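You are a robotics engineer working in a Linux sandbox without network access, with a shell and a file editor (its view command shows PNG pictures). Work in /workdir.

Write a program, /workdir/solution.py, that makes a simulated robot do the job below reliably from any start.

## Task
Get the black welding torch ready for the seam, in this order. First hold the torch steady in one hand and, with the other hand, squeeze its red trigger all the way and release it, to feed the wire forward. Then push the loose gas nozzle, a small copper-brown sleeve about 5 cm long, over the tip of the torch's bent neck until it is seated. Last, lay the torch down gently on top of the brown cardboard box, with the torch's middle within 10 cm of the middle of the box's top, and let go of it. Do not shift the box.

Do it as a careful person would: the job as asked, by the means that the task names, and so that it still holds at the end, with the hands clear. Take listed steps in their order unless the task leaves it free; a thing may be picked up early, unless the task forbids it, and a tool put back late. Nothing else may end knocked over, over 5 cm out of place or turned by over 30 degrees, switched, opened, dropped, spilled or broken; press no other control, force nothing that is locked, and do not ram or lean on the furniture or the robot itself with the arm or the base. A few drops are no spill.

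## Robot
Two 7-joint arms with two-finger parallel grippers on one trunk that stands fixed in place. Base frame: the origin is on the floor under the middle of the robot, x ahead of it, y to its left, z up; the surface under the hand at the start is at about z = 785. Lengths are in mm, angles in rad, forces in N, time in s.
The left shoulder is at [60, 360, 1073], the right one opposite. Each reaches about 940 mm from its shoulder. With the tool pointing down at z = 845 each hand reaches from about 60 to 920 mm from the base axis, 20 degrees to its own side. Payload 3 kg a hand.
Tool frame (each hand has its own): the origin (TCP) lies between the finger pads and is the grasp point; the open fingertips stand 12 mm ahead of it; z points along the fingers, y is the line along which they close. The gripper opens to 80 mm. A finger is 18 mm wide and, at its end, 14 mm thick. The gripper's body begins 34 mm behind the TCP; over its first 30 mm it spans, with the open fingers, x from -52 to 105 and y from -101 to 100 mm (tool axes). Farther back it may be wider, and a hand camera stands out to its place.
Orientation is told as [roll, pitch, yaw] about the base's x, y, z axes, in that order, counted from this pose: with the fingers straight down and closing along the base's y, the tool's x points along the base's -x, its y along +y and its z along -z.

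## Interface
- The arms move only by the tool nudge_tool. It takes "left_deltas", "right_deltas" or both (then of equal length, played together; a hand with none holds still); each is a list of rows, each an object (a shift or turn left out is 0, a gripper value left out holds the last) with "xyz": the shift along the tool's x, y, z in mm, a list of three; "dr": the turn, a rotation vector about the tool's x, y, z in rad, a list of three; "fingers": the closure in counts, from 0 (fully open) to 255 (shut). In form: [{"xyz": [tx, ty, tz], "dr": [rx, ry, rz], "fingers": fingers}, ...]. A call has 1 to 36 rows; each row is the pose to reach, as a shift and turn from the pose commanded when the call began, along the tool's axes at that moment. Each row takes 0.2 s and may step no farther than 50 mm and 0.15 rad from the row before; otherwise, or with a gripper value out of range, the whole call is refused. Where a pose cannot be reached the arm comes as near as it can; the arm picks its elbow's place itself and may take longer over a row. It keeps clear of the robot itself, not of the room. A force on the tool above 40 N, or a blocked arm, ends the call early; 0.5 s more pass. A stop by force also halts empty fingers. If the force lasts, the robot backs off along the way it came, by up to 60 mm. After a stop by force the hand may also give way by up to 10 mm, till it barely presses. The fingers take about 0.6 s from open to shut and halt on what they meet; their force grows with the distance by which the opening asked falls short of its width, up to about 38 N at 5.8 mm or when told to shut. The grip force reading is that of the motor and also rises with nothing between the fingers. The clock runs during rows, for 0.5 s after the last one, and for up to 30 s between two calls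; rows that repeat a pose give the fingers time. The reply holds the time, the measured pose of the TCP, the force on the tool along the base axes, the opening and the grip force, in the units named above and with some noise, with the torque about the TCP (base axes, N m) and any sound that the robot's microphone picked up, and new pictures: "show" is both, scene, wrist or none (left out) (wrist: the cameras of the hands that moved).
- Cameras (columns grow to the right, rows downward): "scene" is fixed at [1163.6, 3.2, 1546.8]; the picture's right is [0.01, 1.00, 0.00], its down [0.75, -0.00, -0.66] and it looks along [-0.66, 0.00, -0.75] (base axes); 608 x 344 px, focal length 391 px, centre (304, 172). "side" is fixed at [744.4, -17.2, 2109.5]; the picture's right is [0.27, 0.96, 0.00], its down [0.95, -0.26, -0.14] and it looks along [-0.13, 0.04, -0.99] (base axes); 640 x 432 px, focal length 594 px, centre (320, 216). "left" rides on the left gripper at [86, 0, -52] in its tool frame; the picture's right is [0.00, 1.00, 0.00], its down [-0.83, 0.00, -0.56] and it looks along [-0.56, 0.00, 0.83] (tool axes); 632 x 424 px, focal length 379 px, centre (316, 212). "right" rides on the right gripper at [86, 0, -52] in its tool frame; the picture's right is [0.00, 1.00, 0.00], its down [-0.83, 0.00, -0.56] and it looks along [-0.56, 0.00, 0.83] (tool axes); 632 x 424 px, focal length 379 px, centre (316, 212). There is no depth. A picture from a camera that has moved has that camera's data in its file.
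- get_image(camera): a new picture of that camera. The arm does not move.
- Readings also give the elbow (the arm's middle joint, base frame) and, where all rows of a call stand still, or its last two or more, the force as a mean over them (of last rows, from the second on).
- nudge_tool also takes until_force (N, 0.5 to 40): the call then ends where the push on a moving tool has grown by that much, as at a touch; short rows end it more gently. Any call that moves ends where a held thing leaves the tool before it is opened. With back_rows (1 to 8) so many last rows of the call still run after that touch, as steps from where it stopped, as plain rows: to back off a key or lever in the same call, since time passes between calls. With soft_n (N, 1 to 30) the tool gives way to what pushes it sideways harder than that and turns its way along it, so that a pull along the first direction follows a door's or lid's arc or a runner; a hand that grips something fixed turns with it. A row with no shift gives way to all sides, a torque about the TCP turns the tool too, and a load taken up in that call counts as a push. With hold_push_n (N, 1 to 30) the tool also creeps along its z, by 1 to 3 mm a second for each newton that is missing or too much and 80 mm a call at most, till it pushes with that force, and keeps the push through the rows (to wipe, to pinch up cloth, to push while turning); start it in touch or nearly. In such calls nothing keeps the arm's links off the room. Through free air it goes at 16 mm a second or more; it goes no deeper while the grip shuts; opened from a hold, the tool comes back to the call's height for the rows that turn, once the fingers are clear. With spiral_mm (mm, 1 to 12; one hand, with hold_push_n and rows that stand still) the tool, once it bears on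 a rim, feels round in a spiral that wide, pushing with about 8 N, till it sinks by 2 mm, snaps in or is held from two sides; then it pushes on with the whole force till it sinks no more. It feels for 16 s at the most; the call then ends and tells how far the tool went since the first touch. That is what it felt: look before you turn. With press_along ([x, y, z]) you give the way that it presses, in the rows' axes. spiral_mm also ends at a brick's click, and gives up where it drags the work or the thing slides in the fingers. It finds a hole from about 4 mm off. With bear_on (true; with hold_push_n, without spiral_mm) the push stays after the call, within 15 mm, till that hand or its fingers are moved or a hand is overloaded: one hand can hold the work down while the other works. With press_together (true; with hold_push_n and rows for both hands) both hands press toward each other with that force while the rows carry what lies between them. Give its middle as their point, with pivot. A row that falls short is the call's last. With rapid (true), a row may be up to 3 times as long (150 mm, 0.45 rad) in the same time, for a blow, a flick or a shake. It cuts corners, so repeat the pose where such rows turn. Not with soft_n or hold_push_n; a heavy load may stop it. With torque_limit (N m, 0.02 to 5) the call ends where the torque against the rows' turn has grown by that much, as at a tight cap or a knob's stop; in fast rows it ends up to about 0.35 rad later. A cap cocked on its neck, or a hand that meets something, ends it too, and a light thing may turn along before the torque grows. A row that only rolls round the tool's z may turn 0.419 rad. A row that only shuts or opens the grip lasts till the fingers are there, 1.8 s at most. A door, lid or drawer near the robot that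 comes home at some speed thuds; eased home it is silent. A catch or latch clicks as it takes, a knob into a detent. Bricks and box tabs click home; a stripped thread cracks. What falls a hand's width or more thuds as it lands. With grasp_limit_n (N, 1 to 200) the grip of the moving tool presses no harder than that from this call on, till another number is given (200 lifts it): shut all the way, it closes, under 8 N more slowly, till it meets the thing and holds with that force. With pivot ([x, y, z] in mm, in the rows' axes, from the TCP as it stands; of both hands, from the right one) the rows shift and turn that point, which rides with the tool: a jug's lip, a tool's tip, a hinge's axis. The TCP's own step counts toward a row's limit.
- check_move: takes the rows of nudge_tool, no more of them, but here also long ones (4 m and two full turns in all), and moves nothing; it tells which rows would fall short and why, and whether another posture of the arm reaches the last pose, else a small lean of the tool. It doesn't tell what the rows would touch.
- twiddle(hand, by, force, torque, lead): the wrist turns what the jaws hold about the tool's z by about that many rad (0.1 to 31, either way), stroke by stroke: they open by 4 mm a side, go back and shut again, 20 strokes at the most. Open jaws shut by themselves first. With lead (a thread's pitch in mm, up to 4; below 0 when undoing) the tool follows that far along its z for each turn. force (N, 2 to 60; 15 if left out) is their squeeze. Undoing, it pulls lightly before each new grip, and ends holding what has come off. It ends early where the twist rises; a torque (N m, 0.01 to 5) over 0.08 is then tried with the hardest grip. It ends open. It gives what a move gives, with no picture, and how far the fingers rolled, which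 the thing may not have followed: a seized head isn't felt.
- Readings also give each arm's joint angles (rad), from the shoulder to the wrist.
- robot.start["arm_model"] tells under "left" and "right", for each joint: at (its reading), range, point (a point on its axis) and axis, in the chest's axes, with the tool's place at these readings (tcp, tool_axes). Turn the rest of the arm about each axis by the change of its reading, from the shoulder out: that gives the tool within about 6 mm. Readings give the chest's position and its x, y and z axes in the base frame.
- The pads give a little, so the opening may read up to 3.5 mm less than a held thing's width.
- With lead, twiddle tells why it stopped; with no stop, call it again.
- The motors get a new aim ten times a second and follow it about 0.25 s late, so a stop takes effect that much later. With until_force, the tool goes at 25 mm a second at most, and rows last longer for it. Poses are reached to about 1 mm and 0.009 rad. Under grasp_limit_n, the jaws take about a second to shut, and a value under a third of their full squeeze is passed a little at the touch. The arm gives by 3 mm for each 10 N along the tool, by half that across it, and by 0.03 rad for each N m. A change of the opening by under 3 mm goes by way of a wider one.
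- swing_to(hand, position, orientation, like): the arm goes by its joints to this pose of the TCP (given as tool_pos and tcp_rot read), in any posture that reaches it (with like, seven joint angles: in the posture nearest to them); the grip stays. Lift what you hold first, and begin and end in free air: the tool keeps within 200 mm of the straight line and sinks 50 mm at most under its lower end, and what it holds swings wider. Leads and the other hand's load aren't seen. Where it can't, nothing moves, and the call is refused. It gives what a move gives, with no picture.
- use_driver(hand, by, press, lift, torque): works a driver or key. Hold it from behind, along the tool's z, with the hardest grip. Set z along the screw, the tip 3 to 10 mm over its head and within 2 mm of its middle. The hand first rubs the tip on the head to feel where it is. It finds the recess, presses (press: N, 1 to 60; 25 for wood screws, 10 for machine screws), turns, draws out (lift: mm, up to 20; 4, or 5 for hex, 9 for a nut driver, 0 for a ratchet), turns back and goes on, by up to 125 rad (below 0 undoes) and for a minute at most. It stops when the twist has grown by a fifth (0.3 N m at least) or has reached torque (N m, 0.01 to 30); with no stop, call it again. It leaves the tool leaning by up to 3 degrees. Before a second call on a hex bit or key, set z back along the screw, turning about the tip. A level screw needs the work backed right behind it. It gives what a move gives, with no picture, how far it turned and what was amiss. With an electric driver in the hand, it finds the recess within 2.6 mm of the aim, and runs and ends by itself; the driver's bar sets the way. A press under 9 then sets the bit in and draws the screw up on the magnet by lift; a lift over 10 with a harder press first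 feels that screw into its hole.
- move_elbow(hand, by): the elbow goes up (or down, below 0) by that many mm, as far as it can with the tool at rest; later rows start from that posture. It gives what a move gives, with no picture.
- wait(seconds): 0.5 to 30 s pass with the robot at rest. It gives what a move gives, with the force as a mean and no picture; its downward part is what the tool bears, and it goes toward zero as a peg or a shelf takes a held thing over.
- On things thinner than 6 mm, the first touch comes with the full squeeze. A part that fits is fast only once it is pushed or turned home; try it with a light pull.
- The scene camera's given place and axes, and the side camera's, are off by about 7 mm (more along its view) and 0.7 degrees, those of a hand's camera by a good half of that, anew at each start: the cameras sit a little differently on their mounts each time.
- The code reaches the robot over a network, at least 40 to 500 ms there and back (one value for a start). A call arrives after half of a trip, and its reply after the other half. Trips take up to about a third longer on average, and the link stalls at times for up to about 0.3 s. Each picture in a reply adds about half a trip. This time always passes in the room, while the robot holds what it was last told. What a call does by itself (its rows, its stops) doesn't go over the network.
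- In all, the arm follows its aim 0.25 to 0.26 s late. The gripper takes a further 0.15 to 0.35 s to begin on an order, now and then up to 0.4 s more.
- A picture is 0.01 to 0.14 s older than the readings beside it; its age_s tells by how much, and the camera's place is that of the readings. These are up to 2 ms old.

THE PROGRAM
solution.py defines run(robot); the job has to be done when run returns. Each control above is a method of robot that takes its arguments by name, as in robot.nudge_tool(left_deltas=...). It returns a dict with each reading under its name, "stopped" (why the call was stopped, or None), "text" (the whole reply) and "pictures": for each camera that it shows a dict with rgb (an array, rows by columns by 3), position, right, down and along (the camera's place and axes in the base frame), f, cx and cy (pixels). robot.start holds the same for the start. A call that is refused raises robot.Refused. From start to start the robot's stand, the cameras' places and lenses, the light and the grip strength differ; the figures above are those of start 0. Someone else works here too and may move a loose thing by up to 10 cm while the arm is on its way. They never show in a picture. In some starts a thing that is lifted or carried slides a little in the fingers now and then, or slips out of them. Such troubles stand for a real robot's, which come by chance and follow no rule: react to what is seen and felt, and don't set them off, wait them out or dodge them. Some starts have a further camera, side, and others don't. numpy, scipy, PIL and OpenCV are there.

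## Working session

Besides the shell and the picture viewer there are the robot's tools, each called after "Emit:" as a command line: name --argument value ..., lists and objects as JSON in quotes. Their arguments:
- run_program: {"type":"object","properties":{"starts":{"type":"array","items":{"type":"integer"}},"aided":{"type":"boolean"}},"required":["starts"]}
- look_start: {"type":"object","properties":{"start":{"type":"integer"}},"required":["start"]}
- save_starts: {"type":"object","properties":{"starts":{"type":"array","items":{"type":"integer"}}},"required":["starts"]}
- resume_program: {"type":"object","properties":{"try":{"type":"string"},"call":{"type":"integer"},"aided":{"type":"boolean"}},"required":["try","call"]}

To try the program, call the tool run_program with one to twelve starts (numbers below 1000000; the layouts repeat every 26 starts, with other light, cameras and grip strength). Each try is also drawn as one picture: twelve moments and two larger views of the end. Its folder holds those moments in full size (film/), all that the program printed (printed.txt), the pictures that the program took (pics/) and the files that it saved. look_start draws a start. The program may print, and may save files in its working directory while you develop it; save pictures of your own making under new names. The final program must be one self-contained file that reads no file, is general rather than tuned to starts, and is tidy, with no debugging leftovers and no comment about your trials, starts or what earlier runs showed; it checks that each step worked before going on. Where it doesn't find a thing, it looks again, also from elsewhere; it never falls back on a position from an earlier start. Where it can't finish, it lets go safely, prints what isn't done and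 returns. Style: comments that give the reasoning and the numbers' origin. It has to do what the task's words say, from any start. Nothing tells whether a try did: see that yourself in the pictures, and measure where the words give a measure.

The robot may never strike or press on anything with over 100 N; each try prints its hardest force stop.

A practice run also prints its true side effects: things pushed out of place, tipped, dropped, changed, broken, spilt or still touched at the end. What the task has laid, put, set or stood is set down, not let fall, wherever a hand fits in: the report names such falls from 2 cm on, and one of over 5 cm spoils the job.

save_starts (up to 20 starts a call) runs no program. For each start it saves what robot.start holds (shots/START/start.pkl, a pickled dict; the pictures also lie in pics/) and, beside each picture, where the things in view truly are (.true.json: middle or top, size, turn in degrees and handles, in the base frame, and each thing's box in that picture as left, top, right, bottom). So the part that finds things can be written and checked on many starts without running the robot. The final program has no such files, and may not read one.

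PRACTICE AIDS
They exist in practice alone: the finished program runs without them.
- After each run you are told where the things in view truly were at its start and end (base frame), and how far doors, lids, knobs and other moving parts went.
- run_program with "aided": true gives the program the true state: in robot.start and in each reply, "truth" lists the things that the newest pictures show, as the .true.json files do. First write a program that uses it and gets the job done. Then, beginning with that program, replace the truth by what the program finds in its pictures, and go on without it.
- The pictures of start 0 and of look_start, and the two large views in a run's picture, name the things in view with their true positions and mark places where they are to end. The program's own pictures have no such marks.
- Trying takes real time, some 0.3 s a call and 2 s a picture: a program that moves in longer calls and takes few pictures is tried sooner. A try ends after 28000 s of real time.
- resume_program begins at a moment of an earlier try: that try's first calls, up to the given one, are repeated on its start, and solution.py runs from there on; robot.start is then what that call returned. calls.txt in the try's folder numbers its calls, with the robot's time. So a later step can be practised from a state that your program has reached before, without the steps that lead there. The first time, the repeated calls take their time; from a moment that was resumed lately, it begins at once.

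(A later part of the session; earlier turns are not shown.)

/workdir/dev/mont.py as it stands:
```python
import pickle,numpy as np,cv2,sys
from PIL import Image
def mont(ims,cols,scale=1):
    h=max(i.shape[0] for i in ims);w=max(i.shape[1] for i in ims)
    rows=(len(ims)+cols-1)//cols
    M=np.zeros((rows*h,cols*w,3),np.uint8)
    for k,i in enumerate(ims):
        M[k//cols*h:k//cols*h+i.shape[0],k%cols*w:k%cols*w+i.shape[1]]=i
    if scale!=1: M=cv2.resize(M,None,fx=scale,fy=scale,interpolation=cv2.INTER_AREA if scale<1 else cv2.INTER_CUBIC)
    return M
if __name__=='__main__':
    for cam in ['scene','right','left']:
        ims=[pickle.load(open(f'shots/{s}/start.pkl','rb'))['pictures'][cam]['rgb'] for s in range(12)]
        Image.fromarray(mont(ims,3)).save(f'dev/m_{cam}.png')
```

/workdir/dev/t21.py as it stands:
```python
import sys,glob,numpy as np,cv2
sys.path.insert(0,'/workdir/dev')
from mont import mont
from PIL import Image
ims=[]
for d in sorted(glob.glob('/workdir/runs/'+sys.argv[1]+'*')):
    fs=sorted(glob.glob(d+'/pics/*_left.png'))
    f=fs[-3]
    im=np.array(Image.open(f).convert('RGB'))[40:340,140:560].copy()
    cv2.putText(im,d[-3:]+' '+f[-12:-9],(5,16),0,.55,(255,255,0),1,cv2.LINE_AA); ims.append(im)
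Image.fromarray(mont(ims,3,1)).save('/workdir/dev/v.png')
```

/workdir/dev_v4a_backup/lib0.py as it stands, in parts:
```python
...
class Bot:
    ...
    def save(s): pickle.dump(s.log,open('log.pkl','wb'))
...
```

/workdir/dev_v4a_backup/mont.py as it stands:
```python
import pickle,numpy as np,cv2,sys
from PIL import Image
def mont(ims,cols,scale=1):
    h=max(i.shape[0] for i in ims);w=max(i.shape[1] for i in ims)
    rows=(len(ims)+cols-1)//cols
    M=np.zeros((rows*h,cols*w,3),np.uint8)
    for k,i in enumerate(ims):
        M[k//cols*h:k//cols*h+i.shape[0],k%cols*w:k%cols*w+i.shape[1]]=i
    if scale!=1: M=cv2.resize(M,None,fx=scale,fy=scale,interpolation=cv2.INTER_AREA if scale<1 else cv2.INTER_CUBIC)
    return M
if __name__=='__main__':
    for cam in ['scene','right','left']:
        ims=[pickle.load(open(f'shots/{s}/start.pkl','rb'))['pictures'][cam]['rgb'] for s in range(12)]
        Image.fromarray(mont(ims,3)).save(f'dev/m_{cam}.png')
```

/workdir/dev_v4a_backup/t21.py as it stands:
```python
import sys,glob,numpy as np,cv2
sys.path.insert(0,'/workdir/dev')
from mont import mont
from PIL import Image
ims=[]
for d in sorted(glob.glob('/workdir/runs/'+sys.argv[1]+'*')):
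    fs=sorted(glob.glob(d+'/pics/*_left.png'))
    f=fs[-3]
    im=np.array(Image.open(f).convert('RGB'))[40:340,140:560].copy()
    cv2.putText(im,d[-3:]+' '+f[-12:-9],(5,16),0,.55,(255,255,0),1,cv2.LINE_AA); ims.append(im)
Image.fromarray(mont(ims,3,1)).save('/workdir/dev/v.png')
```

View /workdir/dev/v.png

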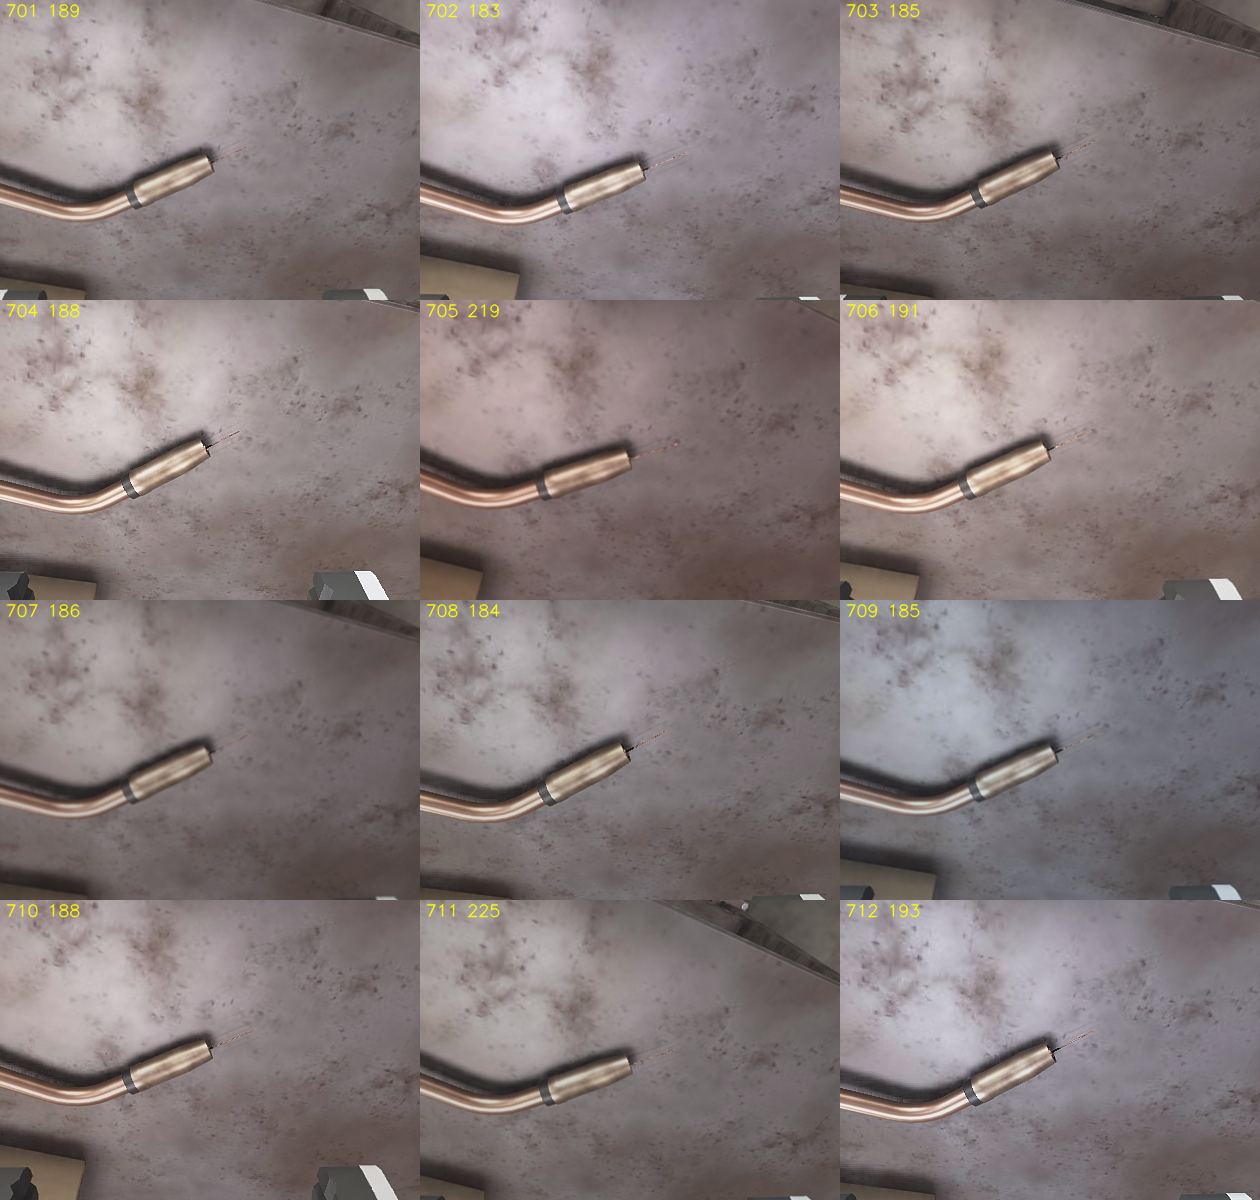

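View /workdir/runs/047_start705/film.png

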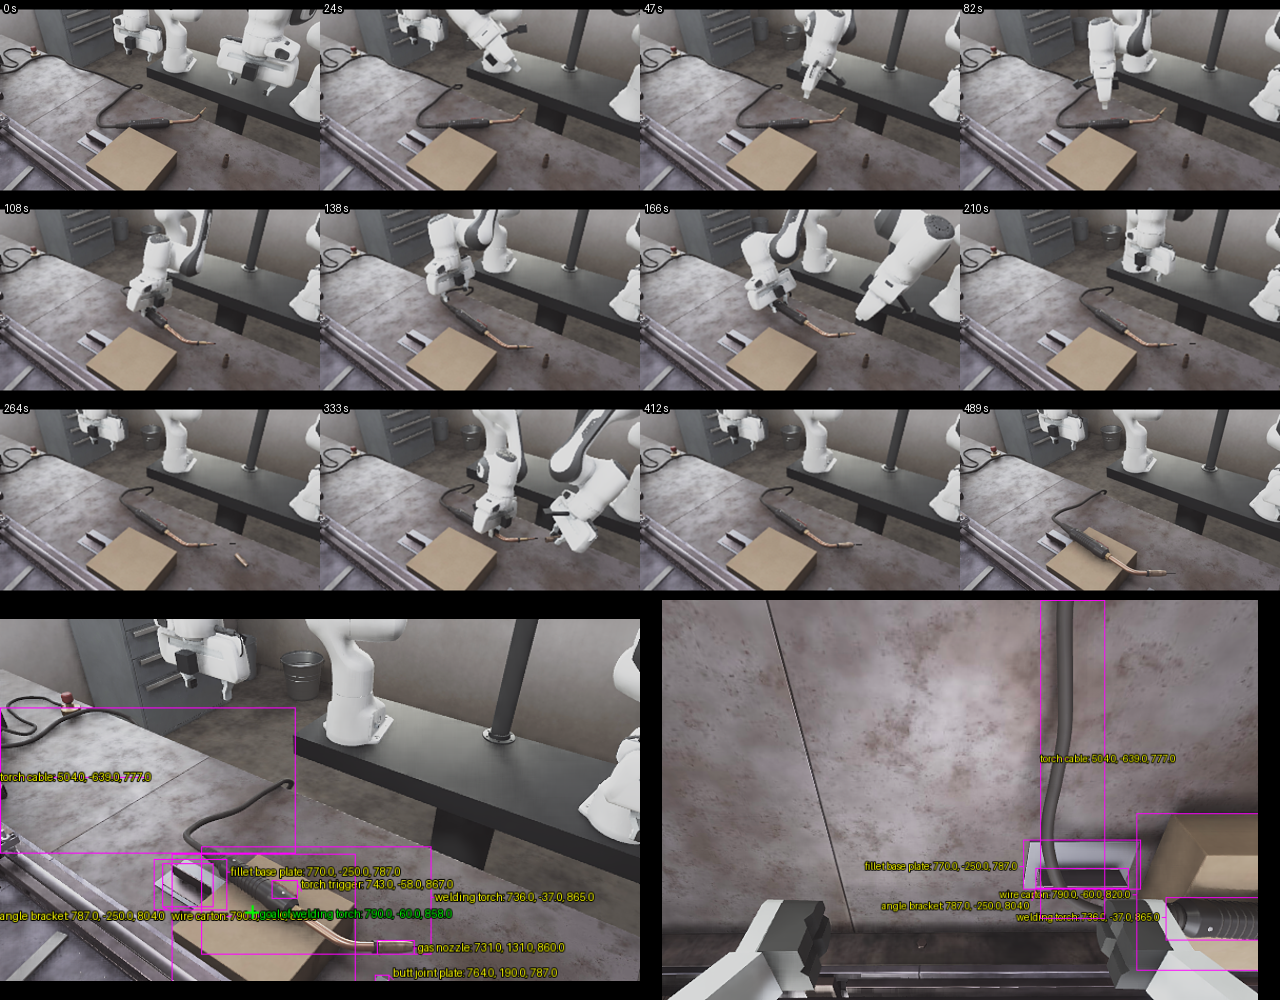

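Emit:
run_program --starts '[801,802,803,804,805,806,807,808,809,810,811,812]'

```text
start 801: the program ran to its end; ended at 404 s after 179 calls; force stops 0; side effects: none; picture: runs/048_start801/film.png
truly, at the start (base frame, mm): welding torch middle [582.0, -124.0, 804.0], turned -90.0 degrees; torch trigger middle [602.0, -134.0, 803.0], turned to -0.0 degrees (shut 0.0, open 8.0); wire carton middle [840.0, -60.0, 820.0], turned -90.0 degrees; gas nozzle middle [650.0, 170.0, 811.0], turned -90.0 degrees; fillet base plate middle [820.0, -250.0, 787.0], turned -90.0 degrees; angle bracket middle [837.0, -250.0, 804.0], turned -90.0 degrees; butt joint plate middle [814.0, 190.0, 787.0], turned -90.0 degrees
truly, at the end (base frame, mm): welding torch middle [785.0, -35.0, 865.0], turned -135.0 degrees; torch trigger middle [792.0, -56.0, 867.0], turned to -0.0 degrees (shut 0.0, open 8.0); wire carton middle [840.0, -60.0, 820.0], turned -90.0 degrees; torch cable middle [552.0, -640.0, 776.0]; gas nozzle middle [784.0, 133.0, 859.0], turned 45.0 degrees; fillet base plate middle [820.0, -250.0, 787.0], turned -90.0 degrees; angle bracket middle [837.0, -250.0, 804.0], turned -90.0 degrees; box section offcut middle [880.0, 392.0, 812.0], turned 0.0 degrees; butt joint plate middle [814.0, 190.0, 787.0], turned -90.0 degrees
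truly, parts that move: torch trigger turns from 0 (shut) to 8 (open) degrees: -0 at the start, -0 to 8 on the way, -0 at the end; near clamp handle turns from 0 (shut) to 60 (open) degrees: -0 at the start, -0 to -0 on the way, -0 at the end
The wire is fed, the nozzle is seated and the torch lies on the box.

start 802: the program ran to its end; ended at 522 s after 213 calls; force stops 0; side effects: none; picture: runs/048_start802/film.png
truly, at the start (base frame, mm): welding torch middle [531.0, -174.0, 804.0], turned -90.0 degrees; torch trigger middle [551.0, -184.0, 803.0], turned to -0.0 degrees (shut 0.0, open 8.0); wire carton middle [790.0, -110.0, 820.0], turned -90.0 degrees; gas nozzle middle [600.0, 120.0, 811.0], turned -90.0 degrees; butt joint plate middle [764.0, 140.0, 787.0], turned -90.0 degrees; butt joint plate middle [816.0, 140.0, 787.0], turned -90.0 degrees; box section offcut middle [830.0, 342.0, 812.0], turned 0.0 degrees; fillet base plate middle [770.0, -300.0, 787.0], turned -90.0 degrees; angle bracket middle [787.0, -300.0, 804.0], turned -90.0 degrees; square tube middle [964.0, 311.0, 865.0], turned 0.0 degrees; square tube middle [967.0, 333.0, 865.0], turned 0.0 degrees; square tube middle [970.0, 354.0, 865.0], turned 0.0 degrees
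truly, at the end (base frame, mm): welding torch middle [731.0, -93.0, 865.0], turned -132.0 degrees; torch trigger middle [739.0, -113.0, 867.0], turned to -0.0 degrees (shut 0.0, open 8.0); wire carton middle [790.0, -110.0, 820.0], turned -90.0 degrees; angle bracket middle [787.0, -300.0, 804.0], turned -90.0 degrees; fillet base plate middle [770.0, -300.0, 787.0], turned -90.0 degrees; box section offcut middle [830.0, 342.0, 812.0], turned 0.0 degrees; torch cable middle [505.0, -690.0, 777.0]; gas nozzle middle [720.0, 75.0, 860.0], turned 117.0 degrees; butt joint plate middle [764.0, 140.0, 787.0], turned -90.0 degrees
truly, parts that move: torch trigger turns from 0 (shut) to 8 (open) degrees: -0 at the start, -0 to 8 on the way, -0 at the end; near clamp handle turns from 0 (shut) to 60 (open) degrees: -0 at the start, -0 to -0 on the way, -0 at the end
Trying again: stopped in row 16 (left hand): the held thing left the tool; the commanded pose is now the measured one
The wire is fed, the nozzle is seated and the torch lies on the box.

start 803: the program ran to its end; ended at 541 s after 237 calls; force stops 0; side effects: none; picture: runs/048_start803/film.png
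truly, at the start (base frame, mm): welding torch middle [531.0, -124.0, 804.0], turned -90.0 degrees; torch trigger middle [552.0, -134.0, 803.0], turned to -0.0 degrees (shut 0.0, open 8.0); wire carton middle [790.0, -60.0, 820.0], turned -90.0 degrees; gas nozzle middle [600.0, 170.0, 811.0], turned -90.0 degrees; butt joint plate middle [764.0, 190.0, 787.0], turned -90.0 degrees; fillet base plate middle [770.0, -250.0, 787.0], turned -90.0 degrees; angle bracket middle [787.0, -250.0, 804.0], turned -90.0 degrees; butt joint plate middle [816.0, 190.0, 787.0], turned -90.0 degrees
truly, at the end (base frame, mm): welding torch middle [732.0, -36.0, 865.0], turned -133.0 degrees; torch trigger middle [739.0, -57.0, 867.0], turned to -0.0 degrees (shut 0.0, open 8.0); wire carton middle [790.0, -60.0, 820.0], turned -90.0 degrees; torch cable middle [504.0, -639.0, 778.0]; box section offcut middle [830.0, 392.0, 812.0], turned 0.0 degrees; angle bracket middle [787.0, -250.0, 804.0], turned -90.0 degrees; fillet base plate middle [770.0, -250.0, 787.0], turned -90.0 degrees; gas nozzle middle [724.0, 131.0, 859.0], turned -128.0 degrees; butt joint plate middle [764.0, 190.0, 787.0], turned -90.0 degrees; butt joint plate middle [816.0, 190.0, 787.0], turned -90.0 degrees
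truly, parts that move: torch trigger turns from 0 (shut) to 8 (open) degrees: -0 at the start, -0 to 8 on the way, -0 at the end; near clamp handle turns from 0 (shut) to 60 (open) degrees: -0 at the start, -0 to -0 on the way, -0 at the end
Trying again: stopped in row 8 (left hand): the held thing left the tool; the commanded pose is now the measured one
Trying again: stopped in row 11 (left hand): the held thing left the tool; the commanded pose is now the measured one
The wire is fed, the nozzle is seated and the torch lies on the box.

start 804: the program ran to its end; ended at 412 s after 178 calls; force stops 0; side effects: none; picture: runs/048_start804/film.png
truly, at the start (base frame, mm): welding torch middle [532.0, -74.0, 804.0], turned -90.0 degrees; torch trigger middle [552.0, -84.0, 803.0], turned to -0.0 degrees (shut 0.0, open 8.0); wire carton middle [790.0, -10.0, 820.0], turned -90.0 degrees; gas nozzle middle [600.0, 220.0, 811.0], turned -90.0 degrees; angle bracket middle [787.0, -200.0, 804.0], turned -90.0 degrees; fillet base plate middle [770.0, -200.0, 787.0], turned -90.0 degrees; butt joint plate middle [764.0, 240.0, 787.0], turned -90.0 degrees; butt joint plate middle [816.0, 240.0, 787.0], turned -90.0 degrees; near frame rail middle [945.0, -158.0, 869.0], turned -90.0 degrees; box section offcut middle [830.0, 442.0, 812.0], turned 0.0 degrees
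truly, at the end (base frame, mm): welding torch middle [736.0, 14.0, 865.0], turned -136.0 degrees; torch trigger middle [742.0, -7.0, 867.0], turned to -0.0 degrees (shut 0.0, open 8.0); wire carton middle [790.0, -10.0, 820.0], turned -90.0 degrees; torch cable middle [501.0, -589.0, 776.0]; gas nozzle middle [736.0, 182.0, 859.0], turned 41.0 degrees; box section offcut middle [830.0, 442.0, 812.0], turned 0.0 degrees; butt joint plate middle [764.0, 240.0, 787.0], turned -90.0 degrees; angle bracket middle [787.0, -200.0, 804.0], turned -90.0 degrees; fillet base plate middle [770.0, -200.0, 787.0], turned -90.0 degrees; butt joint plate middle [816.0, 240.0, 787.0], turned -90.0 degrees
truly, parts that move: torch trigger turns from 0 (shut) to 8 (open) degrees: -0 at the start, -0 to 8 on the way, -0 at the end
The wire is fed, the nozzle is seated and the torch lies on the box.

start 805: the program ran to its end; ended at 472 s after 179 calls; force stops 0; side effects: none; picture: runs/048_start805/film.png
truly, at the start (base frame, mm): welding torch middle [581.0, -124.0, 804.0], turned -90.0 degrees; torch trigger middle [602.0, -134.0, 803.0], turned to -0.0 degrees (shut 0.0, open 8.0); wire carton middle [840.0, -60.0, 820.0], turned -90.0 degrees; gas nozzle middle [650.0, 170.0, 811.0], turned -90.0 degrees; butt joint plate middle [814.0, 190.0, 787.0], turned -90.0 degrees; butt joint plate middle [866.0, 190.0, 787.0], turned -90.0 degrees; fillet base plate middle [820.0, -250.0, 787.0], turned -90.0 degrees; angle bracket middle [837.0, -250.0, 804.0], turned -90.0 degrees; box section offcut middle [880.0, 392.0, 812.0], turned 0.0 degrees
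truly, at the end (base frame, mm): welding torch middle [782.0, -35.0, 865.0], turned -135.0 degrees; torch trigger middle [788.0, -56.0, 867.0], turned to -0.0 degrees (shut 0.0, open 8.0); wire carton middle [840.0, -60.0, 820.0], turned -90.0 degrees; torch cable middle [551.0, -640.0, 776.0]; gas nozzle middle [779.0, 132.0, 859.0], turned 45.0 degrees; fillet base plate middle [820.0, -250.0, 787.0], turned -90.0 degrees; angle bracket middle [837.0, -250.0, 804.0], turned -90.0 degrees; box section offcut middle [880.0, 392.0, 812.0], turned 0.0 degrees; butt joint plate middle [814.0, 190.0, 787.0], turned -90.0 degrees
truly, parts that move: torch trigger turns from 0 (shut) to 8 (open) degrees: -0 at the start, -0 to 8 on the way, -0 at the end; near clamp arm turns from 0 (shut) to 85 (open) degrees: 1.3 at the start, 1.3 to 1.3 on the way, 1.3 at the end
The wire is fed, the nozzle is seated and the torch lies on the box.

start 806: the program ran to its end; ended at 570 s after 213 calls; force stops 0; side effects: none; picture: runs/048_start806/film.png
truly, at the start (base frame, mm): welding torch middle [532.0, -74.0, 804.0], turned -90.0 degrees; torch trigger middle [552.0, -84.0, 803.0], turned to -0.0 degrees (shut 0.0, open 8.0); wire carton middle [790.0, -10.0, 820.0], turned -90.0 degrees; gas nozzle middle [600.0, 220.0, 811.0], turned -90.0 degrees; angle bracket middle [787.0, -200.0, 804.0], turned -90.0 degrees; fillet base plate middle [770.0, -200.0, 787.0], turned -90.0 degrees; butt joint plate middle [764.0, 240.0, 787.0], turned -90.0 degrees; near frame rail middle [945.0, -158.0, 869.0], turned -90.0 degrees; butt joint plate middle [816.0, 240.0, 787.0], turned -90.0 degrees
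truly, at the end (base frame, mm): welding torch middle [731.0, 11.0, 865.0], turned -135.0 degrees; torch trigger middle [738.0, -10.0, 867.0], turned to -0.0 degrees (shut 0.0, open 8.0); wire carton middle [790.0, -10.0, 820.0], turned -90.0 degrees; torch cable middle [501.0, -590.0, 776.0]; gas nozzle middle [728.0, 179.0, 859.0], turned 47.0 degrees; box section offcut middle [830.0, 442.0, 812.0], turned 0.0 degrees; butt joint plate middle [764.0, 240.0, 787.0], turned -90.0 degrees; angle bracket middle [787.0, -200.0, 804.0], turned -90.0 degrees; fillet base plate middle [770.0, -200.0, 787.0], turned -90.0 degrees; butt joint plate middle [816.0, 240.0, 787.0], turned -90.0 degrees
truly, parts that move: torch trigger turns from 0 (shut) to 8 (open) degrees: -0 at the start, -0 to 8 on the way, -0 at the end
Trying again: stopped in row 17 (left hand): the held thing left the tool; the commanded pose is now the measured one
The wire is fed, the nozzle is seated and the torch lies on the box.

start 807: the program ran to its end; ended at 441 s after 179 calls; force stops 0; side effects: none; picture: runs/048_start807/film.png
truly, at the start (base frame, mm): welding torch middle [581.0, -124.0, 804.0], turned -90.0 degrees; torch trigger middle [602.0, -134.0, 803.0], turned to -0.0 degrees (shut 0.0, open 8.0); wire carton middle [840.0, -60.0, 820.0], turned -90.0 degrees; gas nozzle middle [650.0, 170.0, 811.0], turned -90.0 degrees; butt joint plate middle [814.0, 190.0, 787.0], turned -90.0 degrees; fillet base plate middle [820.0, -250.0, 787.0], turned -90.0 degrees; angle bracket middle [837.0, -250.0, 804.0], turned -90.0 degrees; butt joint plate middle [866.0, 190.0, 787.0], turned -90.0 degrees; box section offcut middle [880.0, 392.0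, 812.0], turned 0.0 degrees
truly, at the end (base frame, mm): welding torch middle [785.0, -36.0, 865.0], turned -135.0 degrees; torch trigger middle [792.0, -57.0, 867.0], turned to -0.0 degrees (shut 0.0, open 8.0); wire carton middle [840.0, -60.0, 820.0], turned -90.0 degrees; torch cable middle [552.0, -640.0, 776.0]; gas nozzle middle [784.0, 132.0, 859.0], turned 44.0 degrees; fillet base plate middle [820.0, -250.0, 787.0], turned -90.0 degrees; angle bracket middle [837.0, -250.0, 804.0], turned -90.0 degrees; box section offcut middle [880.0, 392.0, 812.0], turned 0.0 degrees; butt joint plate middle [814.0, 190.0, 787.0], turned -90.0 degrees
truly, parts that move: torch trigger turns from 0 (shut) to 8 (open) degrees: -0 at the start, -0 to 8 on the way, -0 at the end; near clamp arm turns from 0 (shut) to 85 (open) degrees: 1.3 at the start, 1.3 to 1.3 on the way, 1.3 at the end
The wire is fed, the nozzle is seated and the torch lies on the box.

start 808: the program ran to its end; ended at 677 s after 305 calls; force stops 0; side effects: none; picture: runs/048_start808/film.png
truly, at the start (base frame, mm): welding torch middle [531.0, -174.0, 804.0], turned -90.0 degrees; torch trigger middle [551.0, -184.0, 803.0], turned to -0.0 degrees (shut 0.0, open 8.0); wire carton middle [790.0, -110.0, 820.0], turned -90.0 degrees; gas nozzle middle [600.0, 120.0, 811.0], turned -90.0 degrees; butt joint plate middle [764.0, 140.0, 787.0], turned -90.0 degrees; butt joint plate middle [816.0, 140.0, 787.0], turned -90.0 degrees; box section offcut middle [830.0, 342.0, 812.0], turned 0.0 degrees; square tube middle [964.0, 311.0, 865.0], turned 0.0 degrees; square tube middle [967.0, 333.0, 865.0], turned 0.0 degrees; square tube middle [970.0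, 354.0, 865.0], turned 0.0 degrees; fillet base plate middle [770.0, -300.0, 787.0], turned -90.0 degrees; angle bracket middle [787.0, -300.0, 804.0], turned -90.0 degrees
truly, at the end (base frame, mm): welding torch middle [731.0, -91.0, 865.0], turned -133.0 degrees; torch trigger middle [738.0, -111.0, 867.0], turned to -0.0 degrees (shut 0.0, open 8.0); wire carton middle [790.0, -110.0, 820.0], turned -90.0 degrees; angle bracket middle [787.0, -300.0, 804.0], turned -90.0 degrees; fillet base plate middle [770.0, -300.0, 787.0], turned -90.0 degrees; box section offcut middle [830.0, 342.0, 812.0], turned 0.0 degrees; torch cable middle [503.0, -691.0, 777.0]; gas nozzle middle [724.0, 77.0, 860.0], turned 49.0 degrees; butt joint plate middle [764.0, 140.0, 787.0], turned -90.0 degrees
truly, parts that move: torch trigger turns from 0 (shut) to 8 (open) degrees: -0 at the start, -0 to 8 on the way, -0 at the end; near clamp arm turns from 0 (shut) to 85 (open) degrees: 1.3 at the start, 1.3 to 1.3 on the way, 1.3 at the end
Trying again: the wire has been pushed back
The wire is fed, the nozzle is seated and the torch lies on the box.

start 809: the program ran to its end; ended at 472 s after 177 calls; force stops 0; side effects: none; picture: runs/048_start809/film.png
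truly, at the start (base frame, mm): welding torch middle [531.0, -124.0, 804.0], turned -90.0 degrees; torch trigger middle [552.0, -134.0, 803.0], turned to -0.0 degrees (shut 0.0, open 8.0); wire carton middle [790.0, -60.0, 820.0], turned -90.0 degrees; gas nozzle middle [600.0, 170.0, 811.0], turned -90.0 degrees; angle bracket middle [787.0, -250.0, 804.0], turned -90.0 degrees; fillet base plate middle [770.0, -250.0, 787.0], turned -90.0 degrees; butt joint plate middle [764.0, 190.0, 787.0], turned -90.0 degrees; near frame rail middle [945.0, -208.0, 869.0], turned -90.0 degrees
truly, at the end (base frame, mm): welding torch middle [734.0, -39.0, 865.0], turned -134.0 degrees; torch trigger middle [741.0, -60.0, 867.0], turned to -0.0 degrees (shut 0.0, open 8.0); wire carton middle [790.0, -60.0, 820.0], turned -90.0 degrees; torch cable middle [504.0, -640.0, 777.0]; box section offcut middle [830.0, 392.0, 812.0], turned 0.0 degrees; angle bracket middle [787.0, -250.0, 804.0], turned -90.0 degrees; fillet base plate middle [770.0, -250.0, 787.0], turned -90.0 degrees; gas nozzle middle [728.0, 128.0, 860.0], turned 46.0 degrees; butt joint plate middle [764.0, 190.0, 787.0], turned -90.0 degrees; butt joint plate middle [816.0, 190.0, 787.0], turned -90.0 degrees
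truly, parts that move: torch trigger turns from 0 (shut) to 8 (open) degrees: -0 at the start, -0 to 8 on the way, -0 at the end
The wire is fed, the nozzle is seated and the torch lies on the box.

start 810: the program ran to its end; ended at 525 s after 239 calls; force stops 0; side effects: none; picture: runs/048_start810/film.png
truly, at the start (base frame, mm): welding torch middle [532.0, -74.0, 804.0], turned -90.0 degrees; torch trigger middle [552.0, -84.0, 803.0], turned to -0.0 degrees (shut 0.0, open 8.0); wire carton middle [790.0, -10.0, 820.0], turned -90.0 degrees; gas nozzle middle [600.0, 220.0, 811.0], turned -90.0 degrees; butt joint plate middle [764.0, 240.0, 787.0], turned -90.0 degrees; angle bracket middle [787.0, -200.0, 804.0], turned -90.0 degrees; fillet base plate middle [770.0, -200.0, 787.0], turned -90.0 degrees
truly, at the end (base frame, mm): welding torch middle [734.0, 12.0, 865.0], turned -133.0 degrees; torch trigger middle [742.0, -9.0, 867.0], turned to -0.0 degrees (shut 0.0, open 8.0); wire carton middle [790.0, -10.0, 820.0], turned -90.0 degrees; torch cable middle [505.0, -590.0, 777.0]; gas nozzle middle [726.0, 180.0, 860.0], turned 55.0 degrees; box section offcut middle [830.0, 442.0, 812.0], turned 0.0 degrees; butt joint plate middle [764.0, 240.0, 787.0], turned -90.0 degrees; angle bracket middle [787.0, -200.0, 804.0], turned -90.0 degrees; fillet base plate middle [770.0, -200.0, 787.0], turned -90.0 degrees; butt joint plate middle [816.0, 240.0, 787.0], turned -90.0 degrees
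truly, parts that move: torch trigger turns from 0 (shut) to 8 (open) degrees: -0 at the start, -0 to 8 on the way, -0 at the end; near clamp arm turns from 0 (shut) to 85 (open) degrees: 1.3 at the start, 1.3 to 1.3 on the way, 1.3 at the end; near clamp handle turns from 0 (shut) to 60 (open) degrees: -0 at the start, -0 to -0 on the way, -0 at the end
The wire is fed, the nozzle is seated and the torch lies on the box.

start 811: the program ran to its end; ended at 408 s after 181 calls; force stops 0; side effects: none; picture: runs/048_start811/film.png
truly, at the start (base frame, mm): welding torch middle [581.0, -124.0, 804.0], turned -90.0 degrees; torch trigger middle [602.0, -134.0, 803.0], turned to -0.0 degrees (shut 0.0, open 8.0); wire carton middle [840.0, -60.0, 820.0], turned -90.0 degrees; gas nozzle middle [650.0, 170.0, 811.0], turned -90.0 degrees; fillet base plate middle [820.0, -250.0, 787.0], turned -90.0 degrees; angle bracket middle [837.0, -250.0, 804.0], turned -90.0 degrees
truly, at the end (base frame, mm): welding torch middle [785.0, -37.0, 865.0], turned -135.0 degrees; torch trigger middle [792.0, -58.0, 867.0], turned to -0.0 degrees (shut 0.0, open 8.0); wire carton middle [840.0, -60.0, 820.0], turned -90.0 degrees; torch cable middle [552.0, -640.0, 776.0]; gas nozzle middle [783.0, 130.0, 859.0], turned 45.0 degrees; fillet base plate middle [820.0, -250.0, 787.0], turned -90.0 degrees; angle bracket middle [837.0, -250.0, 804.0], turned -90.0 degrees; box section offcut middle [880.0, 392.0, 812.0], turned 0.0 degrees; butt joint plate middle [814.0, 190.0, 787.0], turned -90.0 degrees
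truly, parts that move: torch trigger turns from 0 (shut) to 8 (open) degrees: -0 at the start, -0 to 8 on the way, -0 at the end; near clamp handle turns from 0 (shut) to 60 (open) degrees: -0 at the start, -0 to -0 on the way, -0 at the end
The wire is fed, the nozzle is seated and the torch lies on the box.

start 812: the program ran to its end; ended at 464 s after 178 calls; force stops 0; side effects: none; picture: runs/048_start812/film.png
truly, at the start (base frame, mm): welding torch middle [532.0, -174.0, 804.0], turned -90.0 degrees; torch trigger middle [552.0, -184.0, 803.0], turned to -0.0 degrees (shut 0.0, open 8.0); wire carton middle [790.0, -110.0, 820.0], turned -90.0 degrees; gas nozzle middle [600.0, 120.0, 811.0], turned -90.0 degrees; butt joint plate middle [764.0, 140.0, 787.0], turned -90.0 degrees; butt joint plate middle [816.0, 140.0, 787.0], turned -90.0 degrees; box section offcut middle [830.0, 342.0, 812.0], turned 0.0 degrees; angle bracket middle [787.0, -300.0, 804.0], turned -90.0 degrees; fillet base plate middle [770.0, -300.0, 787.0], turned -90.0 degrees; square tube middle [964.0, 312.0, 865.0], turned 0.0 degrees
truly, at the end (base frame, mm): welding torch middle [734.0, -89.0, 865.0], turned -133.0 degrees; torch trigger middle [741.0, -109.0, 867.0], turned to -0.0 degrees (shut 0.0, open 8.0); wire carton middle [790.0, -110.0, 820.0], turned -90.0 degrees; angle bracket middle [787.0, -300.0, 804.0], turned -90.0 degrees; fillet base plate middle [770.0, -300.0, 787.0], turned -90.0 degrees; box section offcut middle [830.0, 342.0, 812.0], turned 0.0 degrees; torch cable middle [505.0, -689.0, 778.0]; gas nozzle middle [727.0, 79.0, 860.0], turned 54.0 degrees; butt joint plate middle [764.0, 140.0, 787.0], turned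 -90.0 degrees
truly, parts that move: torch trigger turns from 0 (shut) to 8 (open) degrees: -0 at the start, -0 to 8 on the way, -0 at the end; near clamp handle turns from 0 (shut) to 60 (open) degrees: -0 at the start, -0 to -0 on the way, -0 at the end
The wire is fed, the nozzle is seated and the torch lies on the box.
```

```bash
cd /workdir && cmp solution.py dev/final_v4.py && echo "solution.py is the clean v4" && python3 dev/t21.py 048; ls runs/048_start808; for s in 808 810; do echo == $s; wc -l runs/048_start$s/calls.txt; grep -a -i "snap\|click" runs/048_start$s/calls.txt | cut -c1-160 | head; done
```

```text
solution.py is the clean v4
calls.txt
film
film.png
pics
printed.txt
solution.py
== 808
305 runs/048_start808/calls.txt
== 810
239 runs/048_start810/calls.txt
```

View /workdir/dev/v.png

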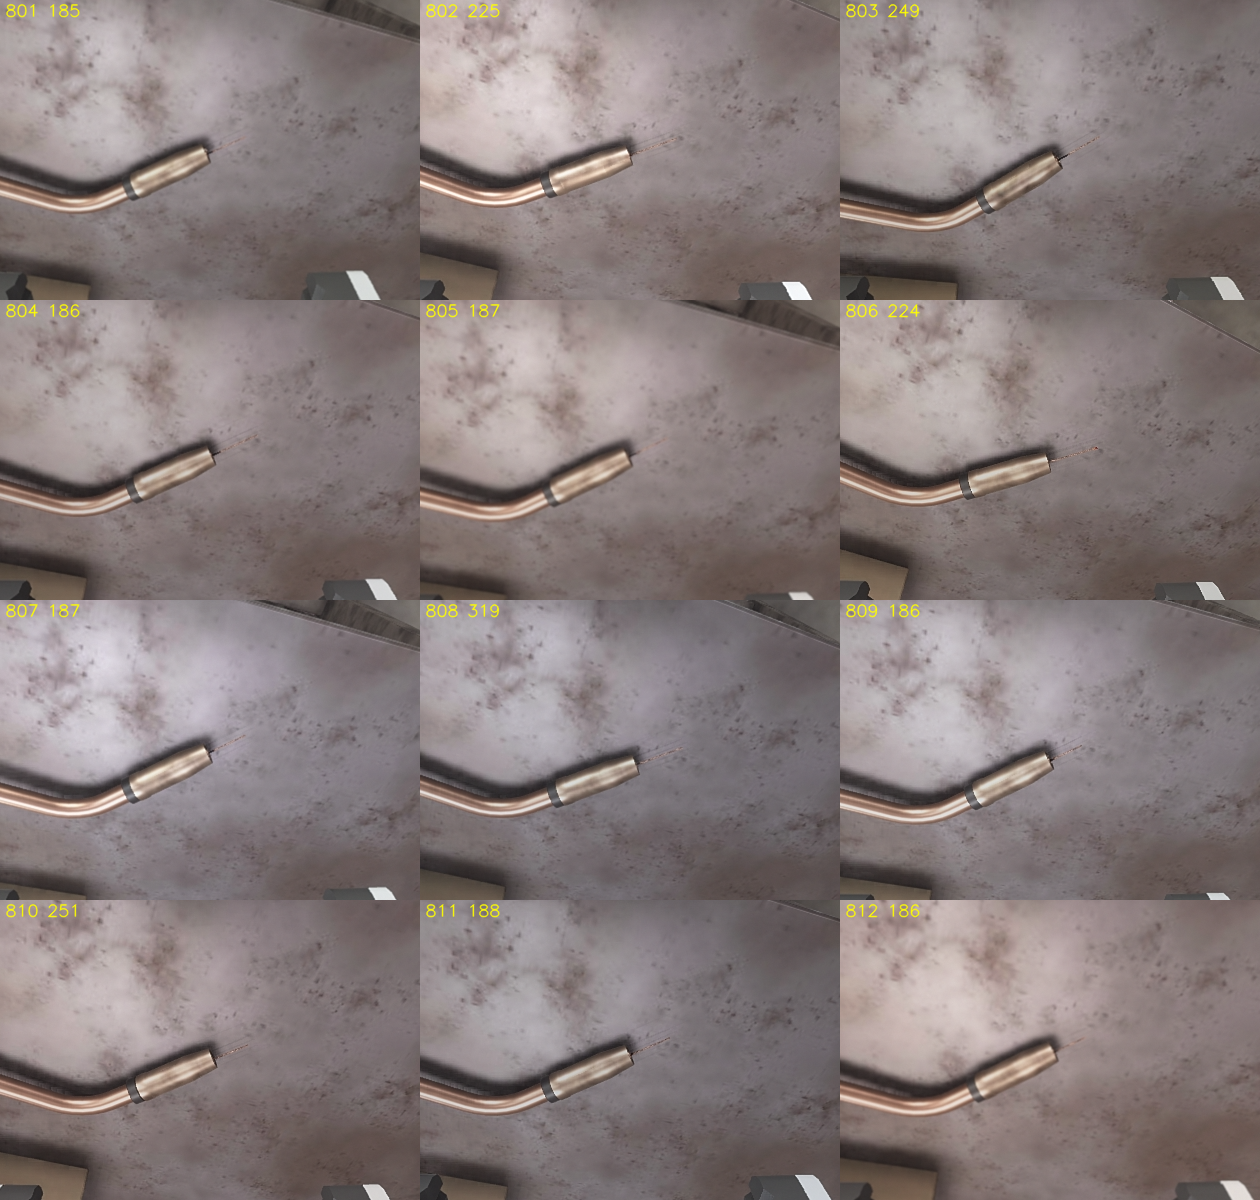

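```bash
cd /workdir && python3 - <<'E'
import sys,glob,numpy as np,cv2
sys.path.insert(0,'dev')
from mont import mont
from PIL import Image
for s,name in ((808,'v1'),(810,'v2')):
    fs=sorted(glob.glob(f'runs/048_start{s}/pics/*_left.png'))[5:]
    ims=[]
    for f in fs:
        im=np.array(Image.open(f).convert('RGB').resize((316,212),Image.LANCZOS))
        cv2.putText(im,f'{s} '+f[-12:-9],(5,16),0,.5,(255,255,0),1,cv2.LINE_AA); ims.append(im)
    Image.fromarray(mont(ims,5,1)).save(f'dev/{name}.png'); print(s,len(fs))
# torch middle minus carton middle, as reported at the end of each try
d={701:(-56,21),702:(-57,21),703:(-57,20),704:(-52,23),705:(-54,23),706:(-59,23),707:(-53,23),708:(-54,22),709:(-54,25),710:(-52,25),711:(-55,25),712:(-57,22),
801:(-55,25),802:(-59,17),803:(-58,24),804:(-54,24),805:(-58,25),806:(-59,21),807:(-55,24),808:(-59,19),809:(-56,21),810:(-56,22),811:(-55,23),812:(-56,21)}
r=[np.hypot(*v) for v in d.values()]; print(len(r),min(r),max(r))
E
```

```text
808 34
810 21
24 56.859475903318 63.324560795950255
```

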